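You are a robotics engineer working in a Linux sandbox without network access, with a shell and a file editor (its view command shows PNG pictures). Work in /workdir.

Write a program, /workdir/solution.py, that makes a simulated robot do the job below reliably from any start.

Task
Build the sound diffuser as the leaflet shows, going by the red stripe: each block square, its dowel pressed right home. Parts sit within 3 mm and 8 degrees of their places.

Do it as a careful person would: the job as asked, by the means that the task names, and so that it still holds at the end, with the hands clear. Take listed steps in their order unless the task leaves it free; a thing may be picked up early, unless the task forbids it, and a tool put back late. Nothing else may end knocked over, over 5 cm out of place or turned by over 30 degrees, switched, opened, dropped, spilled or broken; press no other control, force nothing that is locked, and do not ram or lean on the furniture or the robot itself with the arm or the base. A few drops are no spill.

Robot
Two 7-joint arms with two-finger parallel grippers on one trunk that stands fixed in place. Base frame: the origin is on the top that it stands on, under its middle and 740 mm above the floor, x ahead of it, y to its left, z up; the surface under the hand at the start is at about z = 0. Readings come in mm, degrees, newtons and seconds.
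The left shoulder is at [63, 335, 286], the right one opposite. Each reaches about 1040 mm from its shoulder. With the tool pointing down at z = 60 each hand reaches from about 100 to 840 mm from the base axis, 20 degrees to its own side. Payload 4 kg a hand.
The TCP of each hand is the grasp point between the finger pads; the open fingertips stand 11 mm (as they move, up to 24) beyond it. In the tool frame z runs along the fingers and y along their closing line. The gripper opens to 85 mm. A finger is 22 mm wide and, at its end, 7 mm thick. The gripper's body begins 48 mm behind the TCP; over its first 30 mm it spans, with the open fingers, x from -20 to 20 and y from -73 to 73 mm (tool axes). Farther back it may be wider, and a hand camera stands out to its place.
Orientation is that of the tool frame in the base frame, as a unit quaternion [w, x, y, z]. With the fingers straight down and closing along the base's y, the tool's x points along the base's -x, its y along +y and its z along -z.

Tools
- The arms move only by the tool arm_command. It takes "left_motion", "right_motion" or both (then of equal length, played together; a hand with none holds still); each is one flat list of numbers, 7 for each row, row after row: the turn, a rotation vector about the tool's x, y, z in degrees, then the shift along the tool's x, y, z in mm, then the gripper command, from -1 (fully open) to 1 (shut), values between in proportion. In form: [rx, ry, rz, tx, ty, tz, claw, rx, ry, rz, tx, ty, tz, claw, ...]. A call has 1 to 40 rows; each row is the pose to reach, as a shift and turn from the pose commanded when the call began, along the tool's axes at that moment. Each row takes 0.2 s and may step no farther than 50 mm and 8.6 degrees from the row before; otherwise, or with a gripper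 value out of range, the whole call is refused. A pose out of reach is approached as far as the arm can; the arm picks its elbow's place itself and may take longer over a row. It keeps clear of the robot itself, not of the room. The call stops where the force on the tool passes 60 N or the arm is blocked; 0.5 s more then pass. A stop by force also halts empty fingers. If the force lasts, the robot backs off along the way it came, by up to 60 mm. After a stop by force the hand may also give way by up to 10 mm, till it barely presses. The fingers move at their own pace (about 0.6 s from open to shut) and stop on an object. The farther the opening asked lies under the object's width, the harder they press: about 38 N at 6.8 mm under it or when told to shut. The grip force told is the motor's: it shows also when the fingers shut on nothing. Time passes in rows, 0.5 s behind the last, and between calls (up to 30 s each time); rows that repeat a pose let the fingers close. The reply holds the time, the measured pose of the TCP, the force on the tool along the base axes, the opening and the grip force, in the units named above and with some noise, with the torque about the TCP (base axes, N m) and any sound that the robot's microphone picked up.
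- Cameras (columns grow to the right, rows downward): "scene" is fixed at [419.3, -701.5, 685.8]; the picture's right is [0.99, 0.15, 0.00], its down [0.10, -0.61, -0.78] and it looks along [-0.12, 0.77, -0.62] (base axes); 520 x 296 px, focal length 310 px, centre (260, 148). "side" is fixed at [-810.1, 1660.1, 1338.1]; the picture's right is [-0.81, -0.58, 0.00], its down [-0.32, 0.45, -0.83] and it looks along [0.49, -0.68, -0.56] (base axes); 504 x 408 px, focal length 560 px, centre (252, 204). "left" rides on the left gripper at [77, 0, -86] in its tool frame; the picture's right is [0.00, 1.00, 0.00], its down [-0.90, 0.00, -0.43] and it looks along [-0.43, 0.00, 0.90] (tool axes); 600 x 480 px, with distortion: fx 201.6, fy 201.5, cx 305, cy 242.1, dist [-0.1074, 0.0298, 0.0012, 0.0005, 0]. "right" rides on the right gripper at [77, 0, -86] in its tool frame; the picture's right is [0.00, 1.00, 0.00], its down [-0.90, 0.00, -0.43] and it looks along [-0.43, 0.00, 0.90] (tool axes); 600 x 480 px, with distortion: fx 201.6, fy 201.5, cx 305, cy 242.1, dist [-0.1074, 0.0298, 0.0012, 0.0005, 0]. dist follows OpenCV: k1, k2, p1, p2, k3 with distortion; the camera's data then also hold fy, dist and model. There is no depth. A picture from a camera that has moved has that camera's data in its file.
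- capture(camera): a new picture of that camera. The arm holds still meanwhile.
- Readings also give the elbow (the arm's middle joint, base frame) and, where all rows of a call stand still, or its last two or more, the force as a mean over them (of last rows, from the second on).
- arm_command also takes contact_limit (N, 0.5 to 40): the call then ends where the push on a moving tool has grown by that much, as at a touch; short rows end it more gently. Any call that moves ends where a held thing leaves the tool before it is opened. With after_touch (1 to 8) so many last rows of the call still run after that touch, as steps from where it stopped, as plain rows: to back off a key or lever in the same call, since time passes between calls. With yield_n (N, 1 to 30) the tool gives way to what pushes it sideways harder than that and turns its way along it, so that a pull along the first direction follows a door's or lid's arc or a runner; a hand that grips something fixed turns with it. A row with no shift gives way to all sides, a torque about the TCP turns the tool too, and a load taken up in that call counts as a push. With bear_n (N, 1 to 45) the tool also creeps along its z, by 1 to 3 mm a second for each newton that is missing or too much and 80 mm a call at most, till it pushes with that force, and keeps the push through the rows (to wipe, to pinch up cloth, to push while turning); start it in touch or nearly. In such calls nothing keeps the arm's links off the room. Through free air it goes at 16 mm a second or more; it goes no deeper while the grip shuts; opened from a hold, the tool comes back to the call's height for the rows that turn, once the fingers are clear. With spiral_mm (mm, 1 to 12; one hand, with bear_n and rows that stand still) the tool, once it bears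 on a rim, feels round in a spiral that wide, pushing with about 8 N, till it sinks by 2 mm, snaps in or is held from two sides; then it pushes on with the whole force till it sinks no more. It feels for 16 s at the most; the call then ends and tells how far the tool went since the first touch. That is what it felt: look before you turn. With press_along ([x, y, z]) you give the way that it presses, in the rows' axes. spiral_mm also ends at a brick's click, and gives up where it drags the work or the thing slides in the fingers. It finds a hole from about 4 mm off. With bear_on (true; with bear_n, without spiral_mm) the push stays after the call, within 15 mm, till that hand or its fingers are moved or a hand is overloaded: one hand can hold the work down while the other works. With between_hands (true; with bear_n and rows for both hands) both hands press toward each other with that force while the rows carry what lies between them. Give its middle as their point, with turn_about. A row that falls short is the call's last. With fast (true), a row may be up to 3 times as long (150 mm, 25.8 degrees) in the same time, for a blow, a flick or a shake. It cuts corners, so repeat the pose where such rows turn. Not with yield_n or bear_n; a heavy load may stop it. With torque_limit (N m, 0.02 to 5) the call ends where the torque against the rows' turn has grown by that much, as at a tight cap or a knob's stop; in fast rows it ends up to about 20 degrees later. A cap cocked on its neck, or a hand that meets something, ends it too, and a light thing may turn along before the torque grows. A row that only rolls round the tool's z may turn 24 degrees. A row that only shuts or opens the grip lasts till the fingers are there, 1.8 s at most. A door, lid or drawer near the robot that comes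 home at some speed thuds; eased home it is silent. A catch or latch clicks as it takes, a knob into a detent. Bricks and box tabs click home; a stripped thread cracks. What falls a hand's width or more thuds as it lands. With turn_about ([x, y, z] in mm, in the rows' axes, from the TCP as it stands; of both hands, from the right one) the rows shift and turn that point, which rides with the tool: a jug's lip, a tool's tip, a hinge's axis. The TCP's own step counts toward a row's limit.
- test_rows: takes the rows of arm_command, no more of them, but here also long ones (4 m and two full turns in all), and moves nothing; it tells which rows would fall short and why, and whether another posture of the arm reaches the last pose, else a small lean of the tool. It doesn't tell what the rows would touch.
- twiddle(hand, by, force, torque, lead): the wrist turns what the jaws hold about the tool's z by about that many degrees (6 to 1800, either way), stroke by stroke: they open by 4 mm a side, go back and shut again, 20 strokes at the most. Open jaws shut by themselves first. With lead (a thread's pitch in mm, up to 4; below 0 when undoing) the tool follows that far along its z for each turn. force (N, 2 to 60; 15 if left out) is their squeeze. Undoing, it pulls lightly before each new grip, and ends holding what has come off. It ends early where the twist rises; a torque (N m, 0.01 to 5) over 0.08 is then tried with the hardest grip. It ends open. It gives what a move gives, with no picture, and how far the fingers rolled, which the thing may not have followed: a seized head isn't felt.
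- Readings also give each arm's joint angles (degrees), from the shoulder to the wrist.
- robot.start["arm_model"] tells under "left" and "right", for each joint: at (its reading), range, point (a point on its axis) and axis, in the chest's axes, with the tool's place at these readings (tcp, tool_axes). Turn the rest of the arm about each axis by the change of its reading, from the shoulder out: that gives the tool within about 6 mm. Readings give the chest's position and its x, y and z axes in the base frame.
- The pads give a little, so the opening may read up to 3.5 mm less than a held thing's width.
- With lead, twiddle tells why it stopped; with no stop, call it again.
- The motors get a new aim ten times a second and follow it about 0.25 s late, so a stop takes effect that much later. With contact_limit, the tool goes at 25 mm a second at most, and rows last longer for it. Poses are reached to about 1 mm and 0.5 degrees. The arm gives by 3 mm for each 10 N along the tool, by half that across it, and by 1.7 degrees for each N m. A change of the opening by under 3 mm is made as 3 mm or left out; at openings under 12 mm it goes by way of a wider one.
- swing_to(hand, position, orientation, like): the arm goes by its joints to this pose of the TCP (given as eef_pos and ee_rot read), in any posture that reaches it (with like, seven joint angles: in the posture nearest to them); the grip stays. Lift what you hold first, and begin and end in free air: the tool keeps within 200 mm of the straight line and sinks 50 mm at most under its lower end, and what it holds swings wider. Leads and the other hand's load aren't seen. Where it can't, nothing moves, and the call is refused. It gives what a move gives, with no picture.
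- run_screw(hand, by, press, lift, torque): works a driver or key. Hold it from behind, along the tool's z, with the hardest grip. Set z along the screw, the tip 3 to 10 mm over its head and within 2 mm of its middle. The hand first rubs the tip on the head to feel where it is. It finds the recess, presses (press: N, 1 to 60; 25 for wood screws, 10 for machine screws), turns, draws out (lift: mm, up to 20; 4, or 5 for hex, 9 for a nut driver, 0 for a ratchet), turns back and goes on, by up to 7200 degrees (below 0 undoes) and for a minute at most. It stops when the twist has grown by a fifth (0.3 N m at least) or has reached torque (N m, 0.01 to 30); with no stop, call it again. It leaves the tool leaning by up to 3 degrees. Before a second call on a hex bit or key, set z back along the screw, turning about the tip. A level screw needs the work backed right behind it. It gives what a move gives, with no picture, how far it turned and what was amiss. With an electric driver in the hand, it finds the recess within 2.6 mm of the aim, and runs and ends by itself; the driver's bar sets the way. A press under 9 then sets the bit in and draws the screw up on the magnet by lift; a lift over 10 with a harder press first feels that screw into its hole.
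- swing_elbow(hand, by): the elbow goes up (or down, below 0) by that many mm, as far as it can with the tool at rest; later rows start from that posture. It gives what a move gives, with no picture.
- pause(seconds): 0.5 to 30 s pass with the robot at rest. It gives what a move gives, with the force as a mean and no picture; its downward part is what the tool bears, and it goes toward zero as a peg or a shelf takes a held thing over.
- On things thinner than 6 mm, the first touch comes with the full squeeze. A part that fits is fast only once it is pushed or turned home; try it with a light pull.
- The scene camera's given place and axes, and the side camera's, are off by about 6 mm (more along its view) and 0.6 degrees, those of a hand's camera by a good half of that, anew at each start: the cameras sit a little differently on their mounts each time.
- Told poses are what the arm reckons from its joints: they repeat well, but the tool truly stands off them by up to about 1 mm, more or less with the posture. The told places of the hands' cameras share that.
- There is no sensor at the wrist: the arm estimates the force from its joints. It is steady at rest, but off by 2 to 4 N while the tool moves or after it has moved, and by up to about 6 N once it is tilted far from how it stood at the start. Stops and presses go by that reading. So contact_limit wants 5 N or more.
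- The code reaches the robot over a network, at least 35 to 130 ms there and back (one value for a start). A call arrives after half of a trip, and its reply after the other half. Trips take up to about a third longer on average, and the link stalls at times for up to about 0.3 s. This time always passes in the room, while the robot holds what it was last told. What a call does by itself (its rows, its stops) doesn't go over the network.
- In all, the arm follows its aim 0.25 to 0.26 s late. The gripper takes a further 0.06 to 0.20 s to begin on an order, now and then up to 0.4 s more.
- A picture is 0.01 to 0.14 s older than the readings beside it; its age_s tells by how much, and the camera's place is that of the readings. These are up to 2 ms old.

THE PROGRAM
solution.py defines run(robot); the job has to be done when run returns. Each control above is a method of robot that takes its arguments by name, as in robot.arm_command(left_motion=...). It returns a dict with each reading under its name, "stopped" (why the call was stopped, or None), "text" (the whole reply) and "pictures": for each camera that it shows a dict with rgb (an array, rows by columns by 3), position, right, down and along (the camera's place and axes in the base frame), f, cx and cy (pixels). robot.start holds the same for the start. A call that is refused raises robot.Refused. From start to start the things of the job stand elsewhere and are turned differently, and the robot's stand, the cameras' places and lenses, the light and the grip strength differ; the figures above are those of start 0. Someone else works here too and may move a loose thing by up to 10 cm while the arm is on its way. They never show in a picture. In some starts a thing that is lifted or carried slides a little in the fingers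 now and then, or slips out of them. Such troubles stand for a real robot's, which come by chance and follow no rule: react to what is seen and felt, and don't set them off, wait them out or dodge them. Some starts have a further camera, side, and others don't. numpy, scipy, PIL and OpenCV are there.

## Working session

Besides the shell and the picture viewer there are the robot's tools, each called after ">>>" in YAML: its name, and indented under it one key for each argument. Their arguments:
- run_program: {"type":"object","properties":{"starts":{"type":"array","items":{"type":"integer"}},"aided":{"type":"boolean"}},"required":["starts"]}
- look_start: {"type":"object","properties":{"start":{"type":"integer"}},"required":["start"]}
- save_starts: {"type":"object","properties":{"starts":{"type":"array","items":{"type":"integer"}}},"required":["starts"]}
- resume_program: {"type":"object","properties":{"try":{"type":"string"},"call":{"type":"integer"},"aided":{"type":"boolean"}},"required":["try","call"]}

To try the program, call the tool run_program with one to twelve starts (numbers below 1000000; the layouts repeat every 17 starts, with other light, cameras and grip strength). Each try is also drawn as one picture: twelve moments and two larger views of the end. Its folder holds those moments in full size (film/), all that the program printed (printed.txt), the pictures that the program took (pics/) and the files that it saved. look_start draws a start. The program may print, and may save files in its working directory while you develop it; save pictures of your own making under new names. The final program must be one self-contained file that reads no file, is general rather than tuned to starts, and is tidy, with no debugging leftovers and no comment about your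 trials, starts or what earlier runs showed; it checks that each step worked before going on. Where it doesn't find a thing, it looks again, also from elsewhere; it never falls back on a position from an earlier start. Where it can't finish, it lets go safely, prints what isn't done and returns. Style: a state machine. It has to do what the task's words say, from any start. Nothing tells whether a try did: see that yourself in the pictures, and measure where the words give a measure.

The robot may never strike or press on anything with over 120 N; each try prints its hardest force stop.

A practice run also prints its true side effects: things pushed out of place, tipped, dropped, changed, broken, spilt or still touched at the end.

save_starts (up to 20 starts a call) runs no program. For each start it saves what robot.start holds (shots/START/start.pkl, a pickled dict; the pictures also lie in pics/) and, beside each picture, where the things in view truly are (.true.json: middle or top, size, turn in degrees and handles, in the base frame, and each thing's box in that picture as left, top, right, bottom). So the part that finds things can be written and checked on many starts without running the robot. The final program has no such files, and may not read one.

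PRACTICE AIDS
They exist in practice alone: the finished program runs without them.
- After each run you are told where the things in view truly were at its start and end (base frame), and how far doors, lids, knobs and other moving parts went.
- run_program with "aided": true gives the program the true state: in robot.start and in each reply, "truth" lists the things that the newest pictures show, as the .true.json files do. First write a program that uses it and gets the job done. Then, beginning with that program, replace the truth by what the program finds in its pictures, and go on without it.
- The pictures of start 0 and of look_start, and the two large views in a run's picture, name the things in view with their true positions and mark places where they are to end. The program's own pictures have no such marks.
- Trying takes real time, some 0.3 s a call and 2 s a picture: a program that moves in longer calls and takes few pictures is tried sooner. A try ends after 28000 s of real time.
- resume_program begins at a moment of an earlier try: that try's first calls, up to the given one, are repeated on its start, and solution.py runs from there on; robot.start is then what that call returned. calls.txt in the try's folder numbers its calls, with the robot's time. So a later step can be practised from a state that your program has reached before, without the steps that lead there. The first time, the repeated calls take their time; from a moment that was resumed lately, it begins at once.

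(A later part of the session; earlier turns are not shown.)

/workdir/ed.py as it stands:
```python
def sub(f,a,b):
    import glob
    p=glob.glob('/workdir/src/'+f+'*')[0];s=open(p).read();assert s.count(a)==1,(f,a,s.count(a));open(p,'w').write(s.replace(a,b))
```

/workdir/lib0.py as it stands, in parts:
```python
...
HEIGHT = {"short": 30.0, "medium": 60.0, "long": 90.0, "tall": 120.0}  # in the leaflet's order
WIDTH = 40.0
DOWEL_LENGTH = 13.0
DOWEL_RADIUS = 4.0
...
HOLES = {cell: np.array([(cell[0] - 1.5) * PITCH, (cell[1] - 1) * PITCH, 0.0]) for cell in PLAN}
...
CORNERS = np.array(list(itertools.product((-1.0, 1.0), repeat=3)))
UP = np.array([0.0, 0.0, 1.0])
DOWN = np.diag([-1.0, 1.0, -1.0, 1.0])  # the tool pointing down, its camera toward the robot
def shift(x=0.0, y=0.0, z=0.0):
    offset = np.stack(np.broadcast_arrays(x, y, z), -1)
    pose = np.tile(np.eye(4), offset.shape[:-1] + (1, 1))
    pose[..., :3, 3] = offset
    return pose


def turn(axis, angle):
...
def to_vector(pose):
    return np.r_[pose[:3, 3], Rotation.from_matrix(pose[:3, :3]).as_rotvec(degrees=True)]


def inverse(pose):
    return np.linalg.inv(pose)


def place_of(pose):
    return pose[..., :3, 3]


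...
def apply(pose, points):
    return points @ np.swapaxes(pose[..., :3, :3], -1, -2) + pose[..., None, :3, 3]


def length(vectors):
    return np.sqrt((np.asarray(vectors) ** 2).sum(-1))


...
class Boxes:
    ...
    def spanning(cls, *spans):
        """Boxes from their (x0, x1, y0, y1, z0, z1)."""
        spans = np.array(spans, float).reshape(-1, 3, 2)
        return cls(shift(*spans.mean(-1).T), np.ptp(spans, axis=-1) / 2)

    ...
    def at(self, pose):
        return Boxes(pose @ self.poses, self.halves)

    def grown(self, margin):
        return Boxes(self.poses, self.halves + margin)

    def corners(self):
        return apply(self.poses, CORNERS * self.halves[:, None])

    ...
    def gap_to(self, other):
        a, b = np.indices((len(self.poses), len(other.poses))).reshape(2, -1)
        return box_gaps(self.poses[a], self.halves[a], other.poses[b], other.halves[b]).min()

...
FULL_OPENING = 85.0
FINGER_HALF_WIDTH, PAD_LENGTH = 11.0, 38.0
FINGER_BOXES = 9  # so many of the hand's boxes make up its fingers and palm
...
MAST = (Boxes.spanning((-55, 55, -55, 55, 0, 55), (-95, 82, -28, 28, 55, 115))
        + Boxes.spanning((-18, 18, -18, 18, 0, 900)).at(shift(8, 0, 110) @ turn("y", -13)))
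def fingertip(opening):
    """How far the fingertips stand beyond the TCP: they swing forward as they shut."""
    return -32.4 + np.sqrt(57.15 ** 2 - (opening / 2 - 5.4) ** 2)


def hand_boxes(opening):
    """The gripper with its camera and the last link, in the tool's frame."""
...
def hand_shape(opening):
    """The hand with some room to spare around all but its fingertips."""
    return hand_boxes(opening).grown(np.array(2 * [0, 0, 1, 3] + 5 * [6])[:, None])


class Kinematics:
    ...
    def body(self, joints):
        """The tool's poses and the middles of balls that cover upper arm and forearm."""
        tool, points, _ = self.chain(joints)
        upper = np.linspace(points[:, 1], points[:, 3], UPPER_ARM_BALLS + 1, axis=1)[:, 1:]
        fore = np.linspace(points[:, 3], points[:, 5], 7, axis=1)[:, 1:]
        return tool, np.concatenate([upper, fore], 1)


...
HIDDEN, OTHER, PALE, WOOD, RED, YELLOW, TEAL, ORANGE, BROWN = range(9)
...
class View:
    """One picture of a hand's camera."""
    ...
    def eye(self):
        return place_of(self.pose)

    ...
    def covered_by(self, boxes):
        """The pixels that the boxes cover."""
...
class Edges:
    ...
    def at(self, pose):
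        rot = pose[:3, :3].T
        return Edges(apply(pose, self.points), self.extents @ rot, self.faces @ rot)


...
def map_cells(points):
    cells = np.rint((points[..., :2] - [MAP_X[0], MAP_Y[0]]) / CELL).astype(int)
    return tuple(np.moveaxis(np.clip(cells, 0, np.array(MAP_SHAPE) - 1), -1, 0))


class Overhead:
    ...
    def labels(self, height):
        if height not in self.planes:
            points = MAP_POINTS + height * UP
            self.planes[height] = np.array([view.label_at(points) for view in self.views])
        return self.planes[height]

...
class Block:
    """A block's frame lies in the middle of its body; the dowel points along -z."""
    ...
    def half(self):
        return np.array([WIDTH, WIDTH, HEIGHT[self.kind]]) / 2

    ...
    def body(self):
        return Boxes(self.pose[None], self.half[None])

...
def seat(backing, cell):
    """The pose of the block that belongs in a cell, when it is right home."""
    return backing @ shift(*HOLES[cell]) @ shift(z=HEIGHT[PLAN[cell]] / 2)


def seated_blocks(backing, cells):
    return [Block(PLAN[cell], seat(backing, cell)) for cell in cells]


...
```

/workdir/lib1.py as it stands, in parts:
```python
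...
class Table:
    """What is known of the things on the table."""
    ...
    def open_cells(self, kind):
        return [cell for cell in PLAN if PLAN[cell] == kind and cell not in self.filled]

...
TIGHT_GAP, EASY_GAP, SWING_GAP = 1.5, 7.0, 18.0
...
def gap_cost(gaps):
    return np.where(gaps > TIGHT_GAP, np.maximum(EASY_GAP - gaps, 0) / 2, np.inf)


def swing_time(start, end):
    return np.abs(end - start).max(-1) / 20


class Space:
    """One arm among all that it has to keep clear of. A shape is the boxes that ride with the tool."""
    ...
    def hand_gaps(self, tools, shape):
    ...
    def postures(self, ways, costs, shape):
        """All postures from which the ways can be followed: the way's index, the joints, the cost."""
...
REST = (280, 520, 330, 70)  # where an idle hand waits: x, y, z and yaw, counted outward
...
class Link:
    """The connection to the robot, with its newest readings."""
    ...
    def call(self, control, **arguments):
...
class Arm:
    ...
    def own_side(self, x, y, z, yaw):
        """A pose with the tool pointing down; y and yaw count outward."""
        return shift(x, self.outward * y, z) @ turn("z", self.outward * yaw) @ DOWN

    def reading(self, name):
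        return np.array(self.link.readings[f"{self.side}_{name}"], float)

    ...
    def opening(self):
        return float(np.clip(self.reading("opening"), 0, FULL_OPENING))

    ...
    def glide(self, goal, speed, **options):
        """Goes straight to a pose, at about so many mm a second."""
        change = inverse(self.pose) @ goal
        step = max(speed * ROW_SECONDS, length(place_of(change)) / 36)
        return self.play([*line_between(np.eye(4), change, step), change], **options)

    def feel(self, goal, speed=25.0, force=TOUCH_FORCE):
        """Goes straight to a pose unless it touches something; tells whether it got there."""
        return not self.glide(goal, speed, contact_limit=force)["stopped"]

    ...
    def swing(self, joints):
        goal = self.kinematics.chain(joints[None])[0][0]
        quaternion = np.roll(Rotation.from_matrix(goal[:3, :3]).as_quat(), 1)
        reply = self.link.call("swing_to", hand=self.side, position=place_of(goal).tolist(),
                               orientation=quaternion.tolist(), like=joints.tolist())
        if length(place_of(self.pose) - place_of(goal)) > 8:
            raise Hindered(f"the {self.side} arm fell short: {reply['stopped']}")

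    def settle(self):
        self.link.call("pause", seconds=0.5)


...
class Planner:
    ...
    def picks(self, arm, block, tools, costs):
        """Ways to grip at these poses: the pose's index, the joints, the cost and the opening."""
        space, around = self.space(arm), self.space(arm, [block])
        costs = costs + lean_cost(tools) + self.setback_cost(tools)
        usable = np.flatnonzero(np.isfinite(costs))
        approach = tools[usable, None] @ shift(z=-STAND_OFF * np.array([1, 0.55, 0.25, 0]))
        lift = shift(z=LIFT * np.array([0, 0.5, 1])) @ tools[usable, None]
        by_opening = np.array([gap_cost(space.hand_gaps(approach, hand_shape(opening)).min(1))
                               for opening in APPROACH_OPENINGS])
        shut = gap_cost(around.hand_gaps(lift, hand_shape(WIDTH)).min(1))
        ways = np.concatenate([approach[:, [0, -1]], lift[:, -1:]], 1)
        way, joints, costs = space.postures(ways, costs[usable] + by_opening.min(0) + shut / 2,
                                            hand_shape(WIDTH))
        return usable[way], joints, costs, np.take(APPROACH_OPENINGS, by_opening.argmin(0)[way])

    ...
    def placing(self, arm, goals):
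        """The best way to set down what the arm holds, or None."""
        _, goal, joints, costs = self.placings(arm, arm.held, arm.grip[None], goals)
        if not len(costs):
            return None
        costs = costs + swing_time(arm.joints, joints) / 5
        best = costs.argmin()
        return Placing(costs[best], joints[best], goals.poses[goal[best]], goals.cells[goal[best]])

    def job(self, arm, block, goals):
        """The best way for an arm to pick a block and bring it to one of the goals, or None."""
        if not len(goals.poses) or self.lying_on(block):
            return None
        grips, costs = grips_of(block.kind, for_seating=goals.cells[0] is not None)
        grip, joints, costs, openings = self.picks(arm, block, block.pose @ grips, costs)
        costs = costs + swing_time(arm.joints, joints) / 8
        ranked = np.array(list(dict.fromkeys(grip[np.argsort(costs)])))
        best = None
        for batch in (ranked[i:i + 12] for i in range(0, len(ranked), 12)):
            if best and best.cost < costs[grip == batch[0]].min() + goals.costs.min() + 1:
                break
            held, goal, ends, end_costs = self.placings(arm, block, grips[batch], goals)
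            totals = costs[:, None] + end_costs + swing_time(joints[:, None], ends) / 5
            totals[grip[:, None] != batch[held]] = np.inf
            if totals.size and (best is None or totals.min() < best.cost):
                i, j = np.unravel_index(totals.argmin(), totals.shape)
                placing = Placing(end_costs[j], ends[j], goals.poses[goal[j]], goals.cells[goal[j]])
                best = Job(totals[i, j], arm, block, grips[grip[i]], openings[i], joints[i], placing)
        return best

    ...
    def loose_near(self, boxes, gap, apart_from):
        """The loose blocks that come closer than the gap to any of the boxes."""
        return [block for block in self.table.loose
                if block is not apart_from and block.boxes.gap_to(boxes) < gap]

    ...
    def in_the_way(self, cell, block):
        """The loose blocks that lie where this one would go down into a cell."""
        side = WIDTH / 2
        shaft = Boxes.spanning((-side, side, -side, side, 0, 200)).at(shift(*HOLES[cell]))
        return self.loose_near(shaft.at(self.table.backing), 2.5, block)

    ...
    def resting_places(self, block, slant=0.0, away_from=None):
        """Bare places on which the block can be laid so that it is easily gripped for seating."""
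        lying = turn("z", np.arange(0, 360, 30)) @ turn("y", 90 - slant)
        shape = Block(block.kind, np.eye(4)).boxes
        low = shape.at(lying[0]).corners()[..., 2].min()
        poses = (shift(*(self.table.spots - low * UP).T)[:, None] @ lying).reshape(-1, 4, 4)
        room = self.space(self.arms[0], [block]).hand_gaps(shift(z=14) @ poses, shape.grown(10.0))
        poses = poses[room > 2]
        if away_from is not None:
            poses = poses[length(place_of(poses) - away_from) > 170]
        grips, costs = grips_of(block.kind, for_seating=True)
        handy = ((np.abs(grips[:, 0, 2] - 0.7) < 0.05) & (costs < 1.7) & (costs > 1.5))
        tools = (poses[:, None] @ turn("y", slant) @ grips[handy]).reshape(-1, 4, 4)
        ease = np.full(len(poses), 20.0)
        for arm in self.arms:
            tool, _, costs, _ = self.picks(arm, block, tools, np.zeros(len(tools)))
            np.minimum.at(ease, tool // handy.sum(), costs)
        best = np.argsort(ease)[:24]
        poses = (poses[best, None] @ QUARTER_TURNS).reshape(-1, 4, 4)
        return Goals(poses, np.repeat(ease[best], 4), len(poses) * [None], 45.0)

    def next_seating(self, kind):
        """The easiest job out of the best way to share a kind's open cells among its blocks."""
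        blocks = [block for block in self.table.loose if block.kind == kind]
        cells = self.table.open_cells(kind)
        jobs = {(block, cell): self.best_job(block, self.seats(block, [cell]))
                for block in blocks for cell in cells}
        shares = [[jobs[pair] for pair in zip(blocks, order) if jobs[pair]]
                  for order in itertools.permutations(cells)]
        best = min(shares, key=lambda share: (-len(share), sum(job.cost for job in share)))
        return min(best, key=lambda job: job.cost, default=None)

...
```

View /workdir/v/a.png

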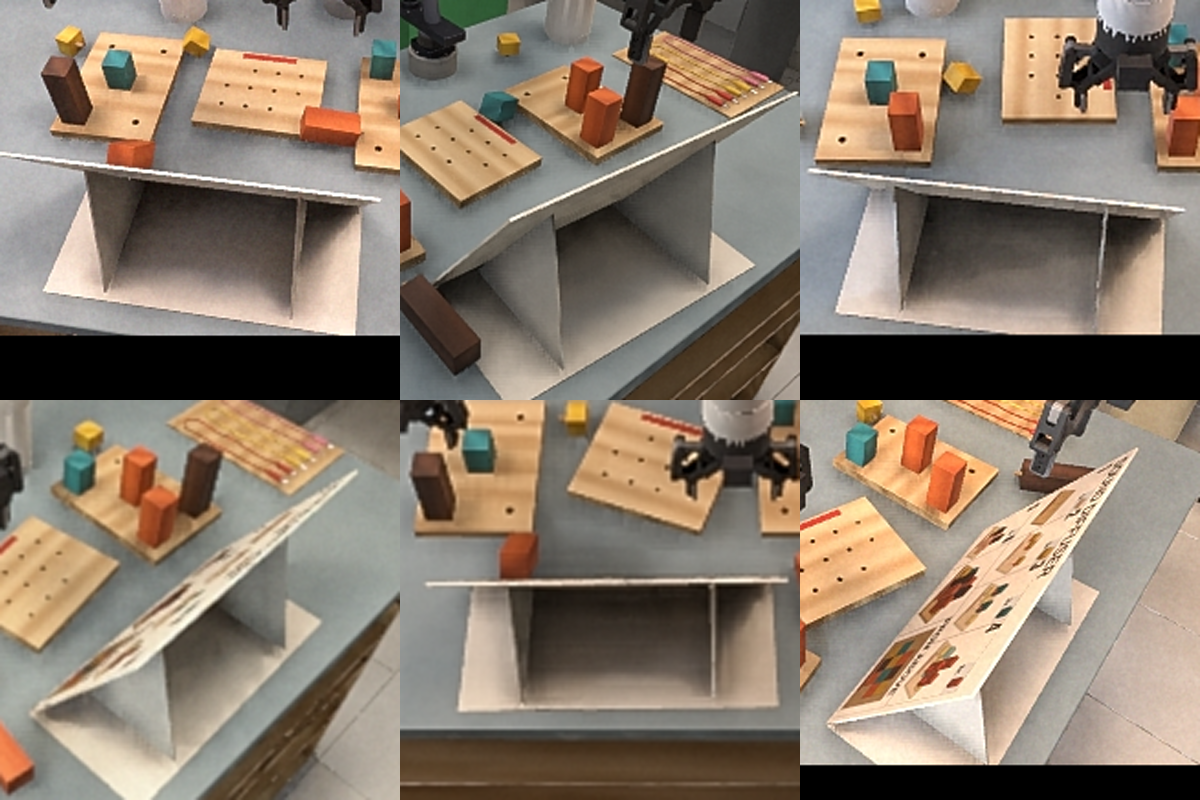

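```bash
cd /workdir && cat > src/i_plan.py <<'EOF'
# ---------------------------------------------------------------------------------- grips

QUARTER_TURNS = turn("z", np.arange(0, 360, 90))
PAD_MIDDLE = 12.0  # behind the fingertip


@dataclass
class Grips:
    """Poses of the tool in a block's frame, and the width that the fingers close on."""
    poses: np.ndarray
    costs: np.ndarray
    width: float = WIDTH


def body_grips(holds, offsets=(0, 5, 10, 15, 20)):
    """Grips across a block for each (lean from its axis, height of the pads' middle, cost).

    The offsets move the pads toward the hand, which keeps them off what the block lies on.
    """
    poses, costs = [], []
    for lean, height, cost in holds:
        for side, offset in itertools.product((1, -1), offsets) if lean % 180 else [(1, 0)]:
            poses.append(shift(side * offset, 0, height) @ turn("y", side * lean) @ DOWN
                         @ shift(z=PAD_MIDDLE - fingertip(WIDTH)))
            costs.append(cost + (offset / 9) ** 2)
    return Grips((QUARTER_TURNS[:, None] @ np.array(poses)).reshape(-1, 4, 4), np.tile(costs, 4))


def seating_hold(kind, lean, depth=24):
    """The fingers reach only so deep, as a block's neighbours are at least 30 mm lower."""
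    sine, cosine = np.sin(np.radians(lean)), np.cos(np.radians(lean))
    return (lean, HEIGHT[kind] / 2 - depth + FINGER_HALF_WIDTH * sine + PAD_MIDDLE * cosine,
            (24 - depth) / 4 + 0.6 * (lean / 30) ** 2)


def seating_grips(kind):
    return body_grips([seating_hold(kind, lean, depth)
                       for lean in range(0, 91, 15) for depth in (24, 18)])


def shifting_grips(kind):
    heights = np.arange(0, HEIGHT[kind] / 2 - 10, 22)
    return body_grips([(lean, height, abs(height) / 30 + abs(lean - 90) / 60)
                       for lean in range(30, 151, 15) for height in np.union1d(heights, -heights)])


def dowel_grips(kind):
    width = 2 * DOWEL_RADIUS
    poses = [turn("z", roll) @ shift(side * (lean - 135) / 7, 0, -HEIGHT[kind] / 2 - 2.5)
             @ turn("y", side * lean) @ DOWN @ shift(-side * FINGER_HALF_WIDTH, 0, -fingertip(width))
             for roll in range(0, 360, 15) for lean in range(90, 151, 15) for side in (1, -1)]
    return Grips(np.array(poses), np.zeros(len(poses)), width)


def lean_cost(tools):
    lean = np.degrees(np.arccos(np.clip(-tools[..., 2, 2], -1, 1)))
    return np.where(lean < 80, 1.2 * (lean / 45) ** 2, np.inf)


# ---------------------------------------------------------------------------------- planning

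STAND_OFF, LIFT, TUG_LENGTH = 70.0, 35.0, 45.0
APPROACH_PLAY, RELEASE_PLAY = np.array([22.0, 10.0]), 12.0  # openings beyond the gripped width
WAY_LEFT = np.array([1, 0.7, 0.4, 0.15, 0])  # the points at which a straight way is checked


@dataclass
class Goals:
    """Straight ways by which a block may reach a goal, and for each the cell, if it is a seat."""
    ways: np.ndarray
    costs: np.ndarray
    cells: list

    @classmethod
    def from_above(cls, poses, costs, cells, height):
        poses = (np.reshape(poses, (-1, 1, 4, 4)) @ QUARTER_TURNS).reshape(-1, 1, 4, 4)
        return cls(shift(z=height * WAY_LEFT) @ poses, np.repeat(costs, 4),
                   [cell for cell in cells for _ in QUARTER_TURNS])


@dataclass
class Placing:
    joints: np.ndarray  # where the straight way begins
    goal: np.ndarray
    cell: tuple


@dataclass
class Job:
    """One block's move, and the grips and goals from which it was chosen."""
    arm: Arm
    block: Block
    grips: Grips
    goals: Goals
    cost: float
    grip: np.ndarray
    opening: float
    joints: np.ndarray  # at the stand-off
    placing: Placing


def cheapest(jobs):
    return min(filter(None, jobs), key=lambda job: job.cost, default=None)


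class Planner:
    def __init__(self, table, arms):
        self.table, self.arms = table, arms
        self.setbacks = []  # poses of the tool at which something went wrong

    def other(self, arm):
        return self.arms[arm is self.arms[0]]

    def space(self, arm, without=(), other_at_rest=True):
        other = self.other(arm)
        boxes = self.table.boxes(without) + other.boxes(other.rest if other_at_rest else other.joints)
        return Space(arm.kinematics, boxes, self.table.ground)

    def setback_cost(self, tools):
        return sum(3.0 * ((length(place_of(tools) - place_of(pose)) < 25)
                          & ((tools[:, :3, :3] * pose[:3, :3]).sum((1, 2)) > 2.95))
                   for pose in self.setbacks)

    def picks(self, arm, block, tools, costs, width):
        """Ways to grip at these poses: the pose's index, the joints, the cost and the opening."""
        space, around, shut = self.space(arm), self.space(arm, [block]), hand_shape(width)
        costs = costs + lean_cost(tools) + self.setback_cost(tools)
        usable = np.flatnonzero(np.isfinite(costs))
        approach = tools[usable, None] @ shift(z=-STAND_OFF * WAY_LEFT)
        lift = shift(z=LIFT * np.array([0, 0.5, 1])) @ tools[usable, None]
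        by_play = np.array([gap_cost(space.hand_gaps(approach, hand_shape(width + play)).min(1))
                            for play in APPROACH_PLAY])
        costs = costs[usable] + by_play.min(0) + gap_cost(around.hand_gaps(lift, shut).min(1)) / 2
        ways = np.concatenate([approach[:, [0, -1]], lift[:, -1:]], 1)
        way, joints, costs = space.postures(ways, costs, shut)
        return usable[way], joints, costs, width + APPROACH_PLAY[by_play.argmin(0)[way]]

    def placings(self, arm, block, grips, goals, width):
        """Ways to take a block to a goal: the grip's index, the goal's, the joints and the cost."""
        space, shut = self.space(arm, [block]), hand_shape(width)
        ways = (goals.ways @ grips[:, None, None]).reshape((-1,) + goals.ways.shape[1:])
        costs = (np.tile(goals.costs, len(grips)) + lean_cost(ways[:, -1]) / 4
                 + self.setback_cost(ways[:, -1]))
        usable = np.flatnonzero(np.isfinite(costs))
        gaps = np.minimum(space.hand_gaps(ways[usable], hand_shape(width + RELEASE_PLAY)).min(1),
                          space.hand_gaps(ways[usable, -1], shut))
        way, joints, costs = space.postures(ways[usable, ::2], costs[usable] + gap_cost(gaps), shut)
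        return *np.divmod(usable[way], max(len(goals.cells), 1)), joints, costs

    def placing(self, arm, goals):
        """The best way to set down what the arm holds, or None."""
        _, goal, joints, costs = self.placings(arm, arm.held, arm.grip[None], goals, WIDTH)
        if not len(costs):
            return None
        best = np.argmin(costs + swing_time(arm.joints, joints) / 3)
        return Placing(joints[best], goals.ways[goal[best], -1], goals.cells[goal[best]])

    def job(self, arm, block, grips, goals):
        """The best way for an arm to pick a block and bring it to one of the goals, or None."""
        if not goals.cells or self.lying_on(block):
            return None
        grip, joints, costs, openings = self.picks(arm, block, block.pose @ grips.poses,
                                                   grips.costs, grips.width)
        travel = swing_time(arm.joints, joints)
        costs = costs + travel / 8 + np.minimum(travel, 1.0)
        ranked = np.array(list(dict.fromkeys(grip[np.argsort(costs)])))
        best = None
        for batch in (ranked[i:i + 12] for i in range(0, len(ranked), 12)):
            if best and best.cost < costs[grip == batch[0]].min() + goals.costs.min() + 1:
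                break
            held, goal, ends, end_costs = self.placings(arm, block, grips.poses[batch], goals,
                                                        grips.width)
            totals = costs[:, None] + end_costs + swing_time(joints[:, None], ends) / 5
            totals[grip[:, None] != batch[held]] = np.inf
            if totals.size:
                i, j = np.unravel_index(totals.argmin(), totals.shape)
                placing = Placing(ends[j], goals.ways[goal[j], -1], goals.cells[goal[j]])
                best = cheapest([best, Job(arm, block, grips, goals, totals[i, j], grips.poses[grip[i]],
                                           openings[i], joints[i], placing)])
        return best

    def best_job(self, block, grips, goals):
        return cheapest(self.job(arm, block, grips, goals) for arm in self.arms)

    def loose_near(self, boxes, gap, apart_from):
        """The loose blocks that come closer than the gap to any of the boxes."""
        return [block for block in self.table.loose
                if block is not apart_from and block.boxes.gap_to(boxes) < gap]

    def lying_on(self, block):
        raised = block.body.grown(-4.0).at(shift(z=20))
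        return [other for other in self.loose_near(raised, 0.0, block)
                if other.pose[2, 3] > block.pose[2, 3] + 10]

    def in_the_way(self, cell, block):
        """The loose blocks that lie where this one would go down into a cell."""
        side = WIDTH / 2
        shaft = Boxes.spanning((-side, side, -side, side, 0, 200)).at(shift(*HOLES[cell]))
        return self.loose_near(shaft.at(self.table.backing), 3.0, block)

    def ease(self, block, poses, grips):
        """What it would cost to pick the block if it lay at each of the poses."""
        table = replace(self.table, loose=[other for other in self.table.loose if other is not block])
        tools = (poses[:, None] @ grips.poses).reshape(-1, 4, 4)
        ease = np.full(len(poses), 20.0)
        for arm in self.arms:
            tool, _, costs, _ = Planner(table, self.arms).picks(
                arm, block, tools, np.tile(grips.costs, len(poses)), grips.width)
            np.minimum.at(ease, tool // len(grips.poses), costs)
        return ease

    def seats(self, block, cells):
        cells = [cell for cell in cells if not self.in_the_way(cell, block)]
        highest = max([HEIGHT[PLAN[cell]] for cell in self.table.filled], default=10.0)
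        return Goals.from_above([seat(self.table.backing, cell) for cell in cells],
                                np.zeros(len(cells)), cells, highest + DOWEL_LENGTH + SWING_GAP + 4)

    def resting_places(self, block, slant=0.0, away_from=None):
        """Bare places on which the block can be laid so that it is easily gripped for seating."""
        shape = Block(block.kind, np.eye(4)).boxes
        lying = turn("z", np.arange(0, 360, 30)) @ turn("y", 90)
        poses = (shift(*(self.table.spots + WIDTH / 2 * UP).T)[:, None] @ lying).reshape(-1, 4, 4)
        room = self.space(self.arms[0], [block]).hand_gaps(shift(z=14) @ poses, shape.grown(10.0))
        under = self.table.ground[map_cells(apply(poses, CORNERS * block.half))]
        poses = poses[(room > 2) & (np.ptp(under, axis=1) == 0)]
        if away_from is not None:
            poses = poses[length(place_of(poses) - away_from) > 170]
        costs = (self.ease(block, poses, body_grips([seating_hold(block.kind, 45)], [5]))
                 + length(place_of(poses) - place_of(block.pose)) / 400)
        best = np.argsort(costs)[:24]
        poses = poses[best] @ turn("y", -slant)
        rise = -shape.at(turn("y", 90 - slant)).corners()[..., 2].min() - WIDTH / 2
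        return Goals.from_above(shift(z=rise) @ poses, costs[best], len(best) * [None], 50.0)

    def tugs(self, block):
        """Ways along the table by which a block can be drawn out of a tight corner."""
        directions = turn("z", np.arange(0, 360, 15))[:, :3, 0]
        slides = TUG_LENGTH * directions[:, None] * (1 - WAY_LEFT)[:, None]
        ways = shift(*np.moveaxis(slides, -1, 0)) @ block.pose
        core = Block(block.kind, np.eye(4)).body.grown(-5.0)
        gaps = self.space(self.arms[0], [block]).hand_gaps(ways, core)
        ways = ways[gaps.min(1) > np.minimum(gaps[:, 0], 4.0) - 1]
        costs = self.ease(block, ways[:, -1], shifting_grips(block.kind))
        best = np.argsort(costs)[:4]
        return Goals(ways[best], costs[best], len(best) * [None])

    def next_seating(self, kind):
        """The easiest job out of the best way to share a kind's open cells among its blocks."""
        blocks, cells, grips = self.table.loose_of(kind), self.table.open_cells(kind), seating_grips(kind)
        jobs = {(block, cell): self.best_job(block, grips, self.seats(block, [cell]))
                for block in blocks for cell in cells}
        shares = [[jobs[pair] for pair in zip(blocks, order) if jobs[pair]]
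                  for order in itertools.permutations(cells)]
        return cheapest(min(shares, key=lambda share: (-len(share), sum(job.cost for job in share))))

    def next_shifting(self, kind):
        """A job that moves a block elsewhere, for when none of the kind can be seated as it lies."""
        blocks, cells = self.table.loose_of(kind), self.table.open_cells(kind)
        shifts = [(other, place_of(self.table.backing)) for cell in cells
                  for other in self.in_the_way(cell, None)]
        shifts += [(other, place_of(block.pose)) for block in blocks for other in self.lying_on(block)]
        shifts += [(block, None) for block in blocks]
        crowded = blocks + seated_blocks(self.table.backing, cells)
        shifts += [(other, place_of(block.pose)) for gap in (20, 70, 160) for block in crowded
                   for other in self.loose_near(block.body, gap, block)]
        for block, away_from in sorted(shifts, key=lambda shifted: shifted[0].times_shifted // 2):
            places = self.resting_places(block, away_from=away_from)
            job = (self.best_job(block, shifting_grips(block.kind), places)
                   or self.best_job(block, dowel_grips(block.kind), self.tugs(block)))
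            if job:
                return job
        return None

    def reach(self, arm, ways, costs, shape, without=()):
        """The cheapest of some straight ways of the tool: its cost, its index and the joints."""
        space = self.space(arm, without)
        costs = costs + gap_cost(space.hand_gaps(ways, shape).min(1)) + self.setback_cost(ways[:, -1])
        way, joints, costs = space.postures(ways, costs, shape)
        costs = costs + swing_time(arm.joints, joints) / 4
        return min(zip(costs, way, joints), key=lambda found: found[0], default=(np.inf, None, None))

    def way_out(self, arm):
        """The pose in free air to which the tool can draw straight up or, if empty, straight back."""
        space, steps = self.space(arm, other_at_rest=False), np.arange(0.0, 160.0, 12.0)
        ways = np.array([shift(z=steps) @ arm.pose, arm.pose @ shift(z=-steps)][:1 if arm.held else 2])
        gaps = space.hand_gaps(ways, arm.shape)
        strains = space.strains(np.tile(arm.joints, (len(ways), 1)), ways, arm.shape)
        faults = np.cumsum((gaps < min(gaps[0, 0], TIGHT_GAP) - 1) | np.isinf(strains), 1)
        merit = np.minimum(gaps, SWING_GAP + 2) - steps / 25 - 50 * faults - 500 * (steps < LIFT)
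        return ways.reshape(-1, 4, 4)[merit.argmax()]


EOF
cat > src/j_builder.py <<'EOF'
# ---------------------------------------------------------------------------------- the job

LOOKOUT_HEIGHT = 320.0
# Where each hand looks from (x, y, z, yaw; counted outward): usually, and if something is missing.
LOOKOUTS = (((260, 140, 320, 0), (380, 290, 330, 160), (200, 540, 320, 140), REST),
            ((230, 40, 310, 20), (430, 60, 340, 100), (500, 430, 330, 130), (260, 620, 310, 100)))
PUSH_FORCE, PRESS_FORCE = 22.0, 35.0  # with the block in the fingers, and with them on its top
MOST_SETBACKS, MOST_JOBS = 25, 60


class State(Enum):
    SURVEY = auto()
    CHOOSE = auto()
    APPROACH = auto()
    GRIP = auto()
    TUG = auto()
    CARRY = auto()
    LAY_DOWN = auto()
    ALIGN = auto()
    INSERT = auto()
    CHECK = auto()
    PRESS = auto()
    RECOVER = auto()
    INSPECT = auto()
    FINISH = auto()
    DONE = auto()


class Builder:
    """Each state is a method that does one step, checks it and names the next state."""

    def __init__(self, robot):
        link = Link(robot)
        self.arms = [Arm(link, "left"), Arm(link, "right")]
        self.table = Table()
        self.planner = Planner(self.table, self.arms)
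        self.rng = np.random.default_rng(0)
        self.arm = self.arms[0]  # the one at work
        self.job = self.placing = self.block = None
        self.pushed_home = False
        self.misses = self.setbacks = self.jobs_begun = 0

    def build(self):
        state = State.SURVEY
        while state is not State.DONE:
            try:
                state = getattr(self, state.name.lower())()
            except Hindered as reason:
                print(f"{state.name.lower()}: {reason}")
                self.setbacks += 1
                state = State.RECOVER if self.setbacks < MOST_SETBACKS else State.FINISH

    # ------------------------------------------------------------------------------ states

    def survey(self):
        """Finds everything anew, and looks again from elsewhere while something is missing."""
        for attempt in range(3):
            views = [view for arm in self.arms for view in self.look_around(arm, attempt)]
            if not self.table.find_fixtures(views):
                continue
            for arm in self.arms:
                if not arm.mount.calibrated:
                    views += self.calibrate(arm)
            self.table.find_loose(views, self.arms, self.rng)
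            missing = self.table.missing(self.arm.held)
            if not any(missing.values()) or (attempt and not missing.get(self.table.due)):
                break
        if self.table.backing is None:
            raise Hindered("the backing or the leaflet is not to be seen")
        return State.CARRY if self.arm.held else State.CHOOSE

    def choose(self):
        kind = self.table.due
        if kind is None:
            return State.INSPECT
        self.jobs_begun += 1
        if self.jobs_begun > MOST_JOBS:
            return State.FINISH
        for self.block in self.table.loose_of(kind):
            if self.table.cell_under(self.block):
                return State.PRESS
        self.job = self.planner.next_seating(kind) or self.planner.next_shifting(kind)
        if self.job is None:
            self.setbacks += MOST_SETBACKS // 3
            raise Hindered(f"no {kind} block is to be had")
        self.arm, self.block, self.misses = self.job.arm, self.job.block, 0
        return State.APPROACH

    def approach(self):
        """Brings the open hand near the block, looks closely and plans the grip anew."""
        arm, block = self.arm, self.block
        for _ in range(3):
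            self.clear_way(arm)
            self.travel(arm, self.job.joints, self.job.opening, block.pose @ self.job.grip)
            view = self.look(arm)
            self.table.confirm(view, arm)
            self.table.look_closely(block, view, self.rng)
            self.job = self.planner.job(arm, block, self.job.grips, self.job.goals)
            if self.job is None:
                break
            if swing_time(arm.joints, self.job.joints) < 0.6:
                return State.GRIP
        return State.CHOOSE

    def grip(self):
        arm, block, job = self.arm, self.block, self.job
        tool = block.pose @ job.grip
        arm.set_opening(job.opening)
        if all(arm.feel(tool @ shift(z=-back)) for back in (STAND_OFF - 20, 0)):
            arm.set_opening(0)
        if not arm.holds(job.grips.width):
            self.planner.setbacks.append(tool)
            arm.set_opening(job.opening)
            raise Hindered(f"the {block.kind} block was not caught")
        if job.grips.width < WIDTH:
            return State.TUG
        self.table.loose.remove(block)
        arm.take(block)
        self.withdraw(arm)
        self.measure_grip(self.look(arm))
        return State.CARRY

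    def tug(self):
        """Draws a block along the table by its dowel."""
        arm, block, job = self.arm, self.block, self.job
        start = arm.pose
        arm.feel(shift(z=1) @ job.placing.goal @ job.grip)
        block.pose = arm.pose @ inverse(start) @ block.pose
        return self.leave_lying(job.grips.width)

    def carry(self):
        """Takes the block above its hole or, if it cannot be seated as it is held, a bare place."""
        arm, block, planner = self.arm, self.block, self.planner
        choices = [partial(planner.resting_places, block, slant) for slant in (0, 20, 40)]
        if self.job.placing.cell and self.misses < 5:
            choices[:0] = [partial(planner.seats, block, cells)
                           for cells in ([self.job.placing.cell], self.table.open_cells(block.kind))]
        elif not self.job.placing.cell and not self.misses:
            choices.insert(0, lambda: self.job.goals)
        self.placing = next(filter(None, (planner.placing(arm, goals()) for goals in choices)), None)
        if self.placing is None:
            self.put_down_here()
            raise Hindered(f"there was no way to take the {block.kind} block anywhere")
        self.clear_way(arm)
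        self.travel(arm, self.placing.joints, aim=self.placing.goal @ arm.grip)
        return State.ALIGN if self.placing.cell else State.LAY_DOWN

    def lay_down(self):
        arm, block = self.arm, self.block
        view = self.look(arm)
        self.measure_grip(view)
        self.table.confirm(view, arm)
        arm.feel(shift(z=25) @ self.placing.goal @ arm.grip)
        arm.feel(shift(z=-20) @ self.placing.goal @ arm.grip, speed=15)
        arm.check_load()
        block.pose = arm.pose @ inverse(arm.grip)
        if block.pose[2, 3] > self.placing.goal[2, 3] + 8:
            self.planner.setbacks.append(self.placing.goal @ arm.grip)
            raise Hindered("something is in the way where the block was to lie")
        self.table.loose.append(block)
        return self.leave_lying(WIDTH)

    def align(self):
        """Measures block and backing in one picture, and again from just above the neighbours."""
        arm, cell = self.arm, self.placing.cell
        for last in (False, True):
            view = self.look(arm)
            self.measure_grip(view)
            self.table.confirm(view, arm)
            self.table.track_backing(view, arm)
            placing = self.planner.placing(arm, self.planner.seats(self.block, [cell]))
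            if placing is None or length(to_vector(inverse(placing.goal) @ self.placing.goal)) > 30:
                self.misses += 1
                self.withdraw(arm)
                return State.CARRY
            self.placing = placing
            rises = [self.rise()] + ([] if last else [self.table.rim_height(cell) + 8])
            if not all(arm.feel(shift(z=rise) @ placing.goal @ arm.grip) for rise in rises):
                raise Hindered("the block met something above the backing")
        return State.INSERT

    def insert(self):
        """Lowers the block past its neighbours and pushes the dowel in."""
        arm, cell = self.arm, self.placing.cell
        home = self.placing.goal @ arm.grip
        aside = 1.2 * self.table.open_side(cell) + (self.misses > 1) * self.rng.normal(0, (0.8, 0.8, 0))
        heard = None
        if (arm.feel(shift(*aside + (self.rise() - 1) * UP) @ home)
                and arm.feel(shift(*aside + (DOWEL_LENGTH + 5) * UP) @ home)):
            arm.feel(shift(z=DOWEL_LENGTH + 3) @ home)
            heard = arm.wriggle_in(PUSH_FORCE) if self.misses else arm.push(shift(z=-12) @ home, PUSH_FORCE)
        arm.check_load()
        if not heard and self.rise() > DOWEL_LENGTH - 5:
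            self.misses += 1
            self.withdraw(arm)
            return State.ALIGN if self.misses < 5 else State.CARRY
        self.pushed_home = heard == "snap" and self.rise() < 4
        self.block.pose = shift(z=max(self.rise(), 0)) @ self.placing.goal
        self.table.loose.append(self.block)
        self.release(WIDTH)
        return State.CHECK

    def check(self):
        """Looks whether the block sits square and right home."""
        arm, block = self.arm, self.block
        view = self.look(arm)
        self.table.confirm(view, arm)
        self.table.track_backing(view, arm)
        block.views = []
        self.table.look_closely(block, view, self.rng)
        cell = self.table.cell_under(block)
        if cell and self.pushed_home and block.pose[2, 3] < seat(self.table.backing, cell)[2, 3] + 3:
            self.table.loose.remove(block)
            self.table.filled.append(cell)
        return State.CHOOSE

    def press(self):
        """Presses with shut fingers on a block that stands in its hole."""
        block = self.block
        top = shift(*place_of(block.pose @ shift(z=block.half[2])))
        tools = (top @ turn("z", np.arange(0, 360, 30))[:, None] @ turn("y", np.array([0, -20, 20]))
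                 @ DOWN @ shift(z=-fingertip(0))).reshape(-1, 4, 4)
        ways = shift(z=np.array([35, 0])) @ tools[:, None]
        found = {arm: self.planner.reach(arm, ways, 8 * lean_cost(tools), hand_shape(0), [block])
                 for arm in self.arms}
        arm = self.arm = min(found, key=lambda arm: found[arm][0])
        _, way, joints = found[arm]
        if joints is None:
            raise Hindered(f"no hand gets at the top of the {block.kind} block")
        self.clear_way(arm)
        self.travel(arm, joints, 0, tools[way])
        arm.push(shift(z=-32) @ tools[way], PRESS_FORCE)
        self.pushed_home = True
        self.withdraw(arm)
        arm.set_opening(WIDTH + APPROACH_PLAY[0])
        return State.CHECK

    def recover(self):
        """Gets the hand into free air after a setback."""
        arm = self.arm
        self.misses += 1
        if arm.held and not arm.holds(WIDTH):
            arm.held = None
        if self.planner.space(arm).hand_gaps(arm.pose, arm.shape) < SWING_GAP:
            self.withdraw(arm)
        return State.SURVEY

    def inspect(self):
        """Looks at the finished work once more."""
        arm = self.arm
        for view in self.look_at_backing(arm, 260, 1):
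            self.table.confirm(view, arm)
        return State.FINISH

    def finish(self):
        with suppress(Hindered):
            if self.arm.held:
                self.misses = MOST_SETBACKS
                self.carry()
                self.lay_down()
        with suppress(Hindered):
            if self.arm.held:
                self.put_down_here()
        for arm in self.arms:
            with suppress(Hindered):
                self.travel(arm, arm.rest)
        left = [f"{PLAN[cell]} block in column {cell[0] + 1}, row {cell[1] + 1} from the stripe"
                for cell in PLAN if cell not in self.table.filled]
        print("Not done: " + "; ".join(left) if left else "All ten blocks are home.")
        return State.DONE

    # ------------------------------------------------------------------------------ moving

    def travel(self, arm, joints, opening=None, aim=None):
        """Swings to a posture by a clear way. If there is none, the aim is avoided from then on."""
        shape = arm.shape if opening is None else arm.shape + hand_shape(opening)
        if swing_time(arm.joints, joints) > 0.1:
            route = self.planner.space(arm, other_at_rest=False).route(arm.joints, joints, shape, self.rng)
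            if route is None:
                self.planner.setbacks += [] if aim is None else [aim]
                raise NoWay(f"there is no clear way for the {arm.side} arm")
            for stop in route:
                arm.swing(stop)
                arm.check_load()
        if opening is not None:
            arm.set_opening(opening)

    def clear_way(self, arm):
        other = self.planner.other(arm)
        self.travel(other, other.rest)

    def withdraw(self, arm):
        if not arm.feel(self.planner.way_out(arm), force=15):
            raise Hindered(f"the {arm.side} hand met something as it drew back")
        arm.check_load()

    def release(self, width):
        self.arm.ease_off()
        self.arm.set_opening(width + RELEASE_PLAY)
        self.arm.held = None
        self.withdraw(self.arm)

    def leave_lying(self, width):
        block = self.block
        block.times_shifted += 1
        block.views = []
        self.release(width)
        view = self.look(self.arm)
        self.table.confirm(view, self.arm)
        self.table.look_closely(block, view, self.rng)
        return State.CHOOSE

    def put_down_here(self):
        arm = self.arm
        while arm.pose[2, 3] > 0 and arm.feel(shift(z=-100) @ arm.pose):
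            arm.check_load()
        self.release(WIDTH)

    def rise(self):
        """How high the held block is above its goal."""
        return (self.arm.pose @ inverse(self.arm.grip))[2, 3] - self.placing.goal[2, 3]

    # ------------------------------------------------------------------------------ looking

    def look(self, arm):
        other = self.planner.other(arm)
        return arm.look(other.boxes(other.joints) + MAST)

    def look_from(self, arm, poses):
        """The view from the handiest of the poses, in a list that is empty if none can be reached."""
        joints = self.planner.reach(arm, poses[:, None], np.zeros(len(poses)), arm.shape)[2]
        if joints is not None:
            with suppress(NoWay):
                self.clear_way(arm)
                self.travel(arm, joints, None if arm.held else FULL_OPENING)
                return [self.look(arm)]
        return []

    def look_around(self, arm, attempt):
        if self.table.backing is None:
            for each in self.arms:
                if each.pose[2, 3] < LOOKOUT_HEIGHT - 15:
                    each.glide(shift(z=LOOKOUT_HEIGHT - each.pose[2, 3]) @ each.pose, 150)
        lookouts = LOOKOUTS[attempt % 2] + (attempt > 1) * self.rng.normal(0, (40, 40, 0, 20), (4, 4))
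        return [view for place in lookouts for view in self.look_from(arm, arm.own_side(*place)[None])]

    def look_at_backing(self, arm, height, count):
        x, y, _ = place_of(self.table.backing)
        views = []
        for yaw, lean in ((100, -15), (50, 12), (5, 0))[-count:]:
            yaws = yaw + self.rng.uniform(-10, 10) + np.array([0, 15])
            poses = arm.own_side(x - 10, arm.outward * y, height, yaws) @ turn("y", lean)
            views += self.look_from(arm, poses)
        return views

    def calibrate(self, arm):
        views = self.look_at_backing(arm, 185, 3)
        if not self.table.calibrate(views):
            raise Hindered(f"the {arm.side} camera's views of the backing disagree")
        return views

    def measure_grip(self, view):
        arm = self.arm
        arm.check_load()
        arm.grip = find_grip(view, arm.held, arm.grip, self.rng)


def run(robot):
    Builder(robot).build()
EOF
python3 - <<'EOF'
from ed import sub
sub('a_','from dataclasses import dataclass, field\nfrom enum import Enum, auto\n','from contextlib import suppress\nfrom dataclasses import dataclass, field, replace\nfrom enum import Enum, auto\nfrom functools import partial\n')
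sub('e_','(-side + 40, side - 40, 80','(-135, 135, 80')
sub('h_','''class Hindered(Exception):
    """A step could not be done as planned."""


''','')
sub('a_','''may be anywhere
''','''may be anywhere


class Hindered(Exception):
    """A step could not be done as planned."""


class NoWay(Hindered):
    """No clear way was found, so nothing has moved."""

''')
sub('h_','''    @property
    def grips_block(self):
        return self.claw > 0.9 and WIDTH - 5 < self.opening < WIDTH + 3

    @property
    def shape(self):
        load = Block(self.held.kind, inverse(self.grip)).boxes if self.held else Boxes()
        return hand_shape(self.opening) + load
''','''    @property
    def load(self):
        return Block(self.held.kind, inverse(self.grip)).boxes if self.held else Boxes()

    @property
    def shape(self):
        return hand_shape(self.opening) + self.load

    def holds(self, width):
        return self.claw == 1 and width - 5 < self.opening < width + 3

    def take(self, block):
        """Notes a block as held, in the one of its frames whose y is the fingers' closing line."""
        grips = QUARTER_TURNS @ inverse(block.pose) @ self.pose
        grip = grips[grips[:, 1, 1].argmax()]
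        lean = np.degrees(np.arctan2(-grip[0, 2], -grip[2, 2]))
        self.held, self.grip = block, shift(grip[0, 3], 0, grip[2, 3]) @ turn("y", lean) @ DOWN

    def check_load(self):
        if self.held and not self.holds(WIDTH):
            kind, self.held = self.held.kind, None
            raise Hindered(f"the {kind} block has slipped out of the fingers")
''')
sub('h_','''    def set_opening(self, opening):
        self.claw = 1 - 2 * opening / FULL_OPENING
        self.play(3 * [np.eye(4)])
''','''    def push(self, goal, force):
        """Pushes slowly toward a pose until the force is reached; tells what was heard."""
        return self.glide(goal, 8, contact_limit=force).get("heard")

    def wriggle_in(self, force):
        """Feels for the hole under the dowel and pushes in; tells what was heard."""
        self.feel(shift(z=-12) @ self.pose, speed=10, force=6)
        return self.play(4 * [np.eye(4)], bear_n=force, spiral_mm=4,
                         press_along=(-self.pose[2, :3]).tolist()).get("heard")

    def ease_off(self):
        """Takes back a push by as much as the arm has given under it."""
        excess = self.reading("wrist_force")[2] - self.idle_force[2]
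        if excess > 5:
            self.glide(shift(z=GIVE * excess) @ self.pose, 25)

    def set_opening(self, opening):
        claw = 1 - 2 * opening / FULL_OPENING
        if claw != self.claw:
            self.claw = claw
            self.play(3 * [np.eye(4)])
''')
sub('h_','''    def settle(self):
        self.link.call("pause", seconds=0.5)
''','''    def look(self, screens):
        self.link.call("pause", seconds=0.5)
        self.idle_force = self.reading("wrist_force")
        picture = self.link.call("capture", camera=self.side)["pictures"][self.side]
        return View(picture, self.mount, self.opening, screens + self.kinematics.column)
''')
sub('h_','''        self.claw = -1.0
''','''        self.claw = -1.0
        self.idle_force = self.reading("wrist_force")
''')
sub('h_','TOUCH_FORCE = 8.0\n','TOUCH_FORCE = 8.0\nGIVE = 0.35  # mm that the hand yields for each newton\n')
sub('d_','def __init__(self, picture, mount, opening):','def __init__(self, picture, mount, opening, screens):')
sub('d_','''        fingers = self.covered_by(hand_boxes(opening)[:FINGER_BOXES].at(self.tool))
        self.labels[fingers] = HIDDEN
''','''        fingers = hand_boxes(opening)[:FINGER_BOXES].at(self.tool)
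        self.labels[self.covered_by(fingers + screens)] = HIDDEN
''')
EOF
```

```text
(no output)
```

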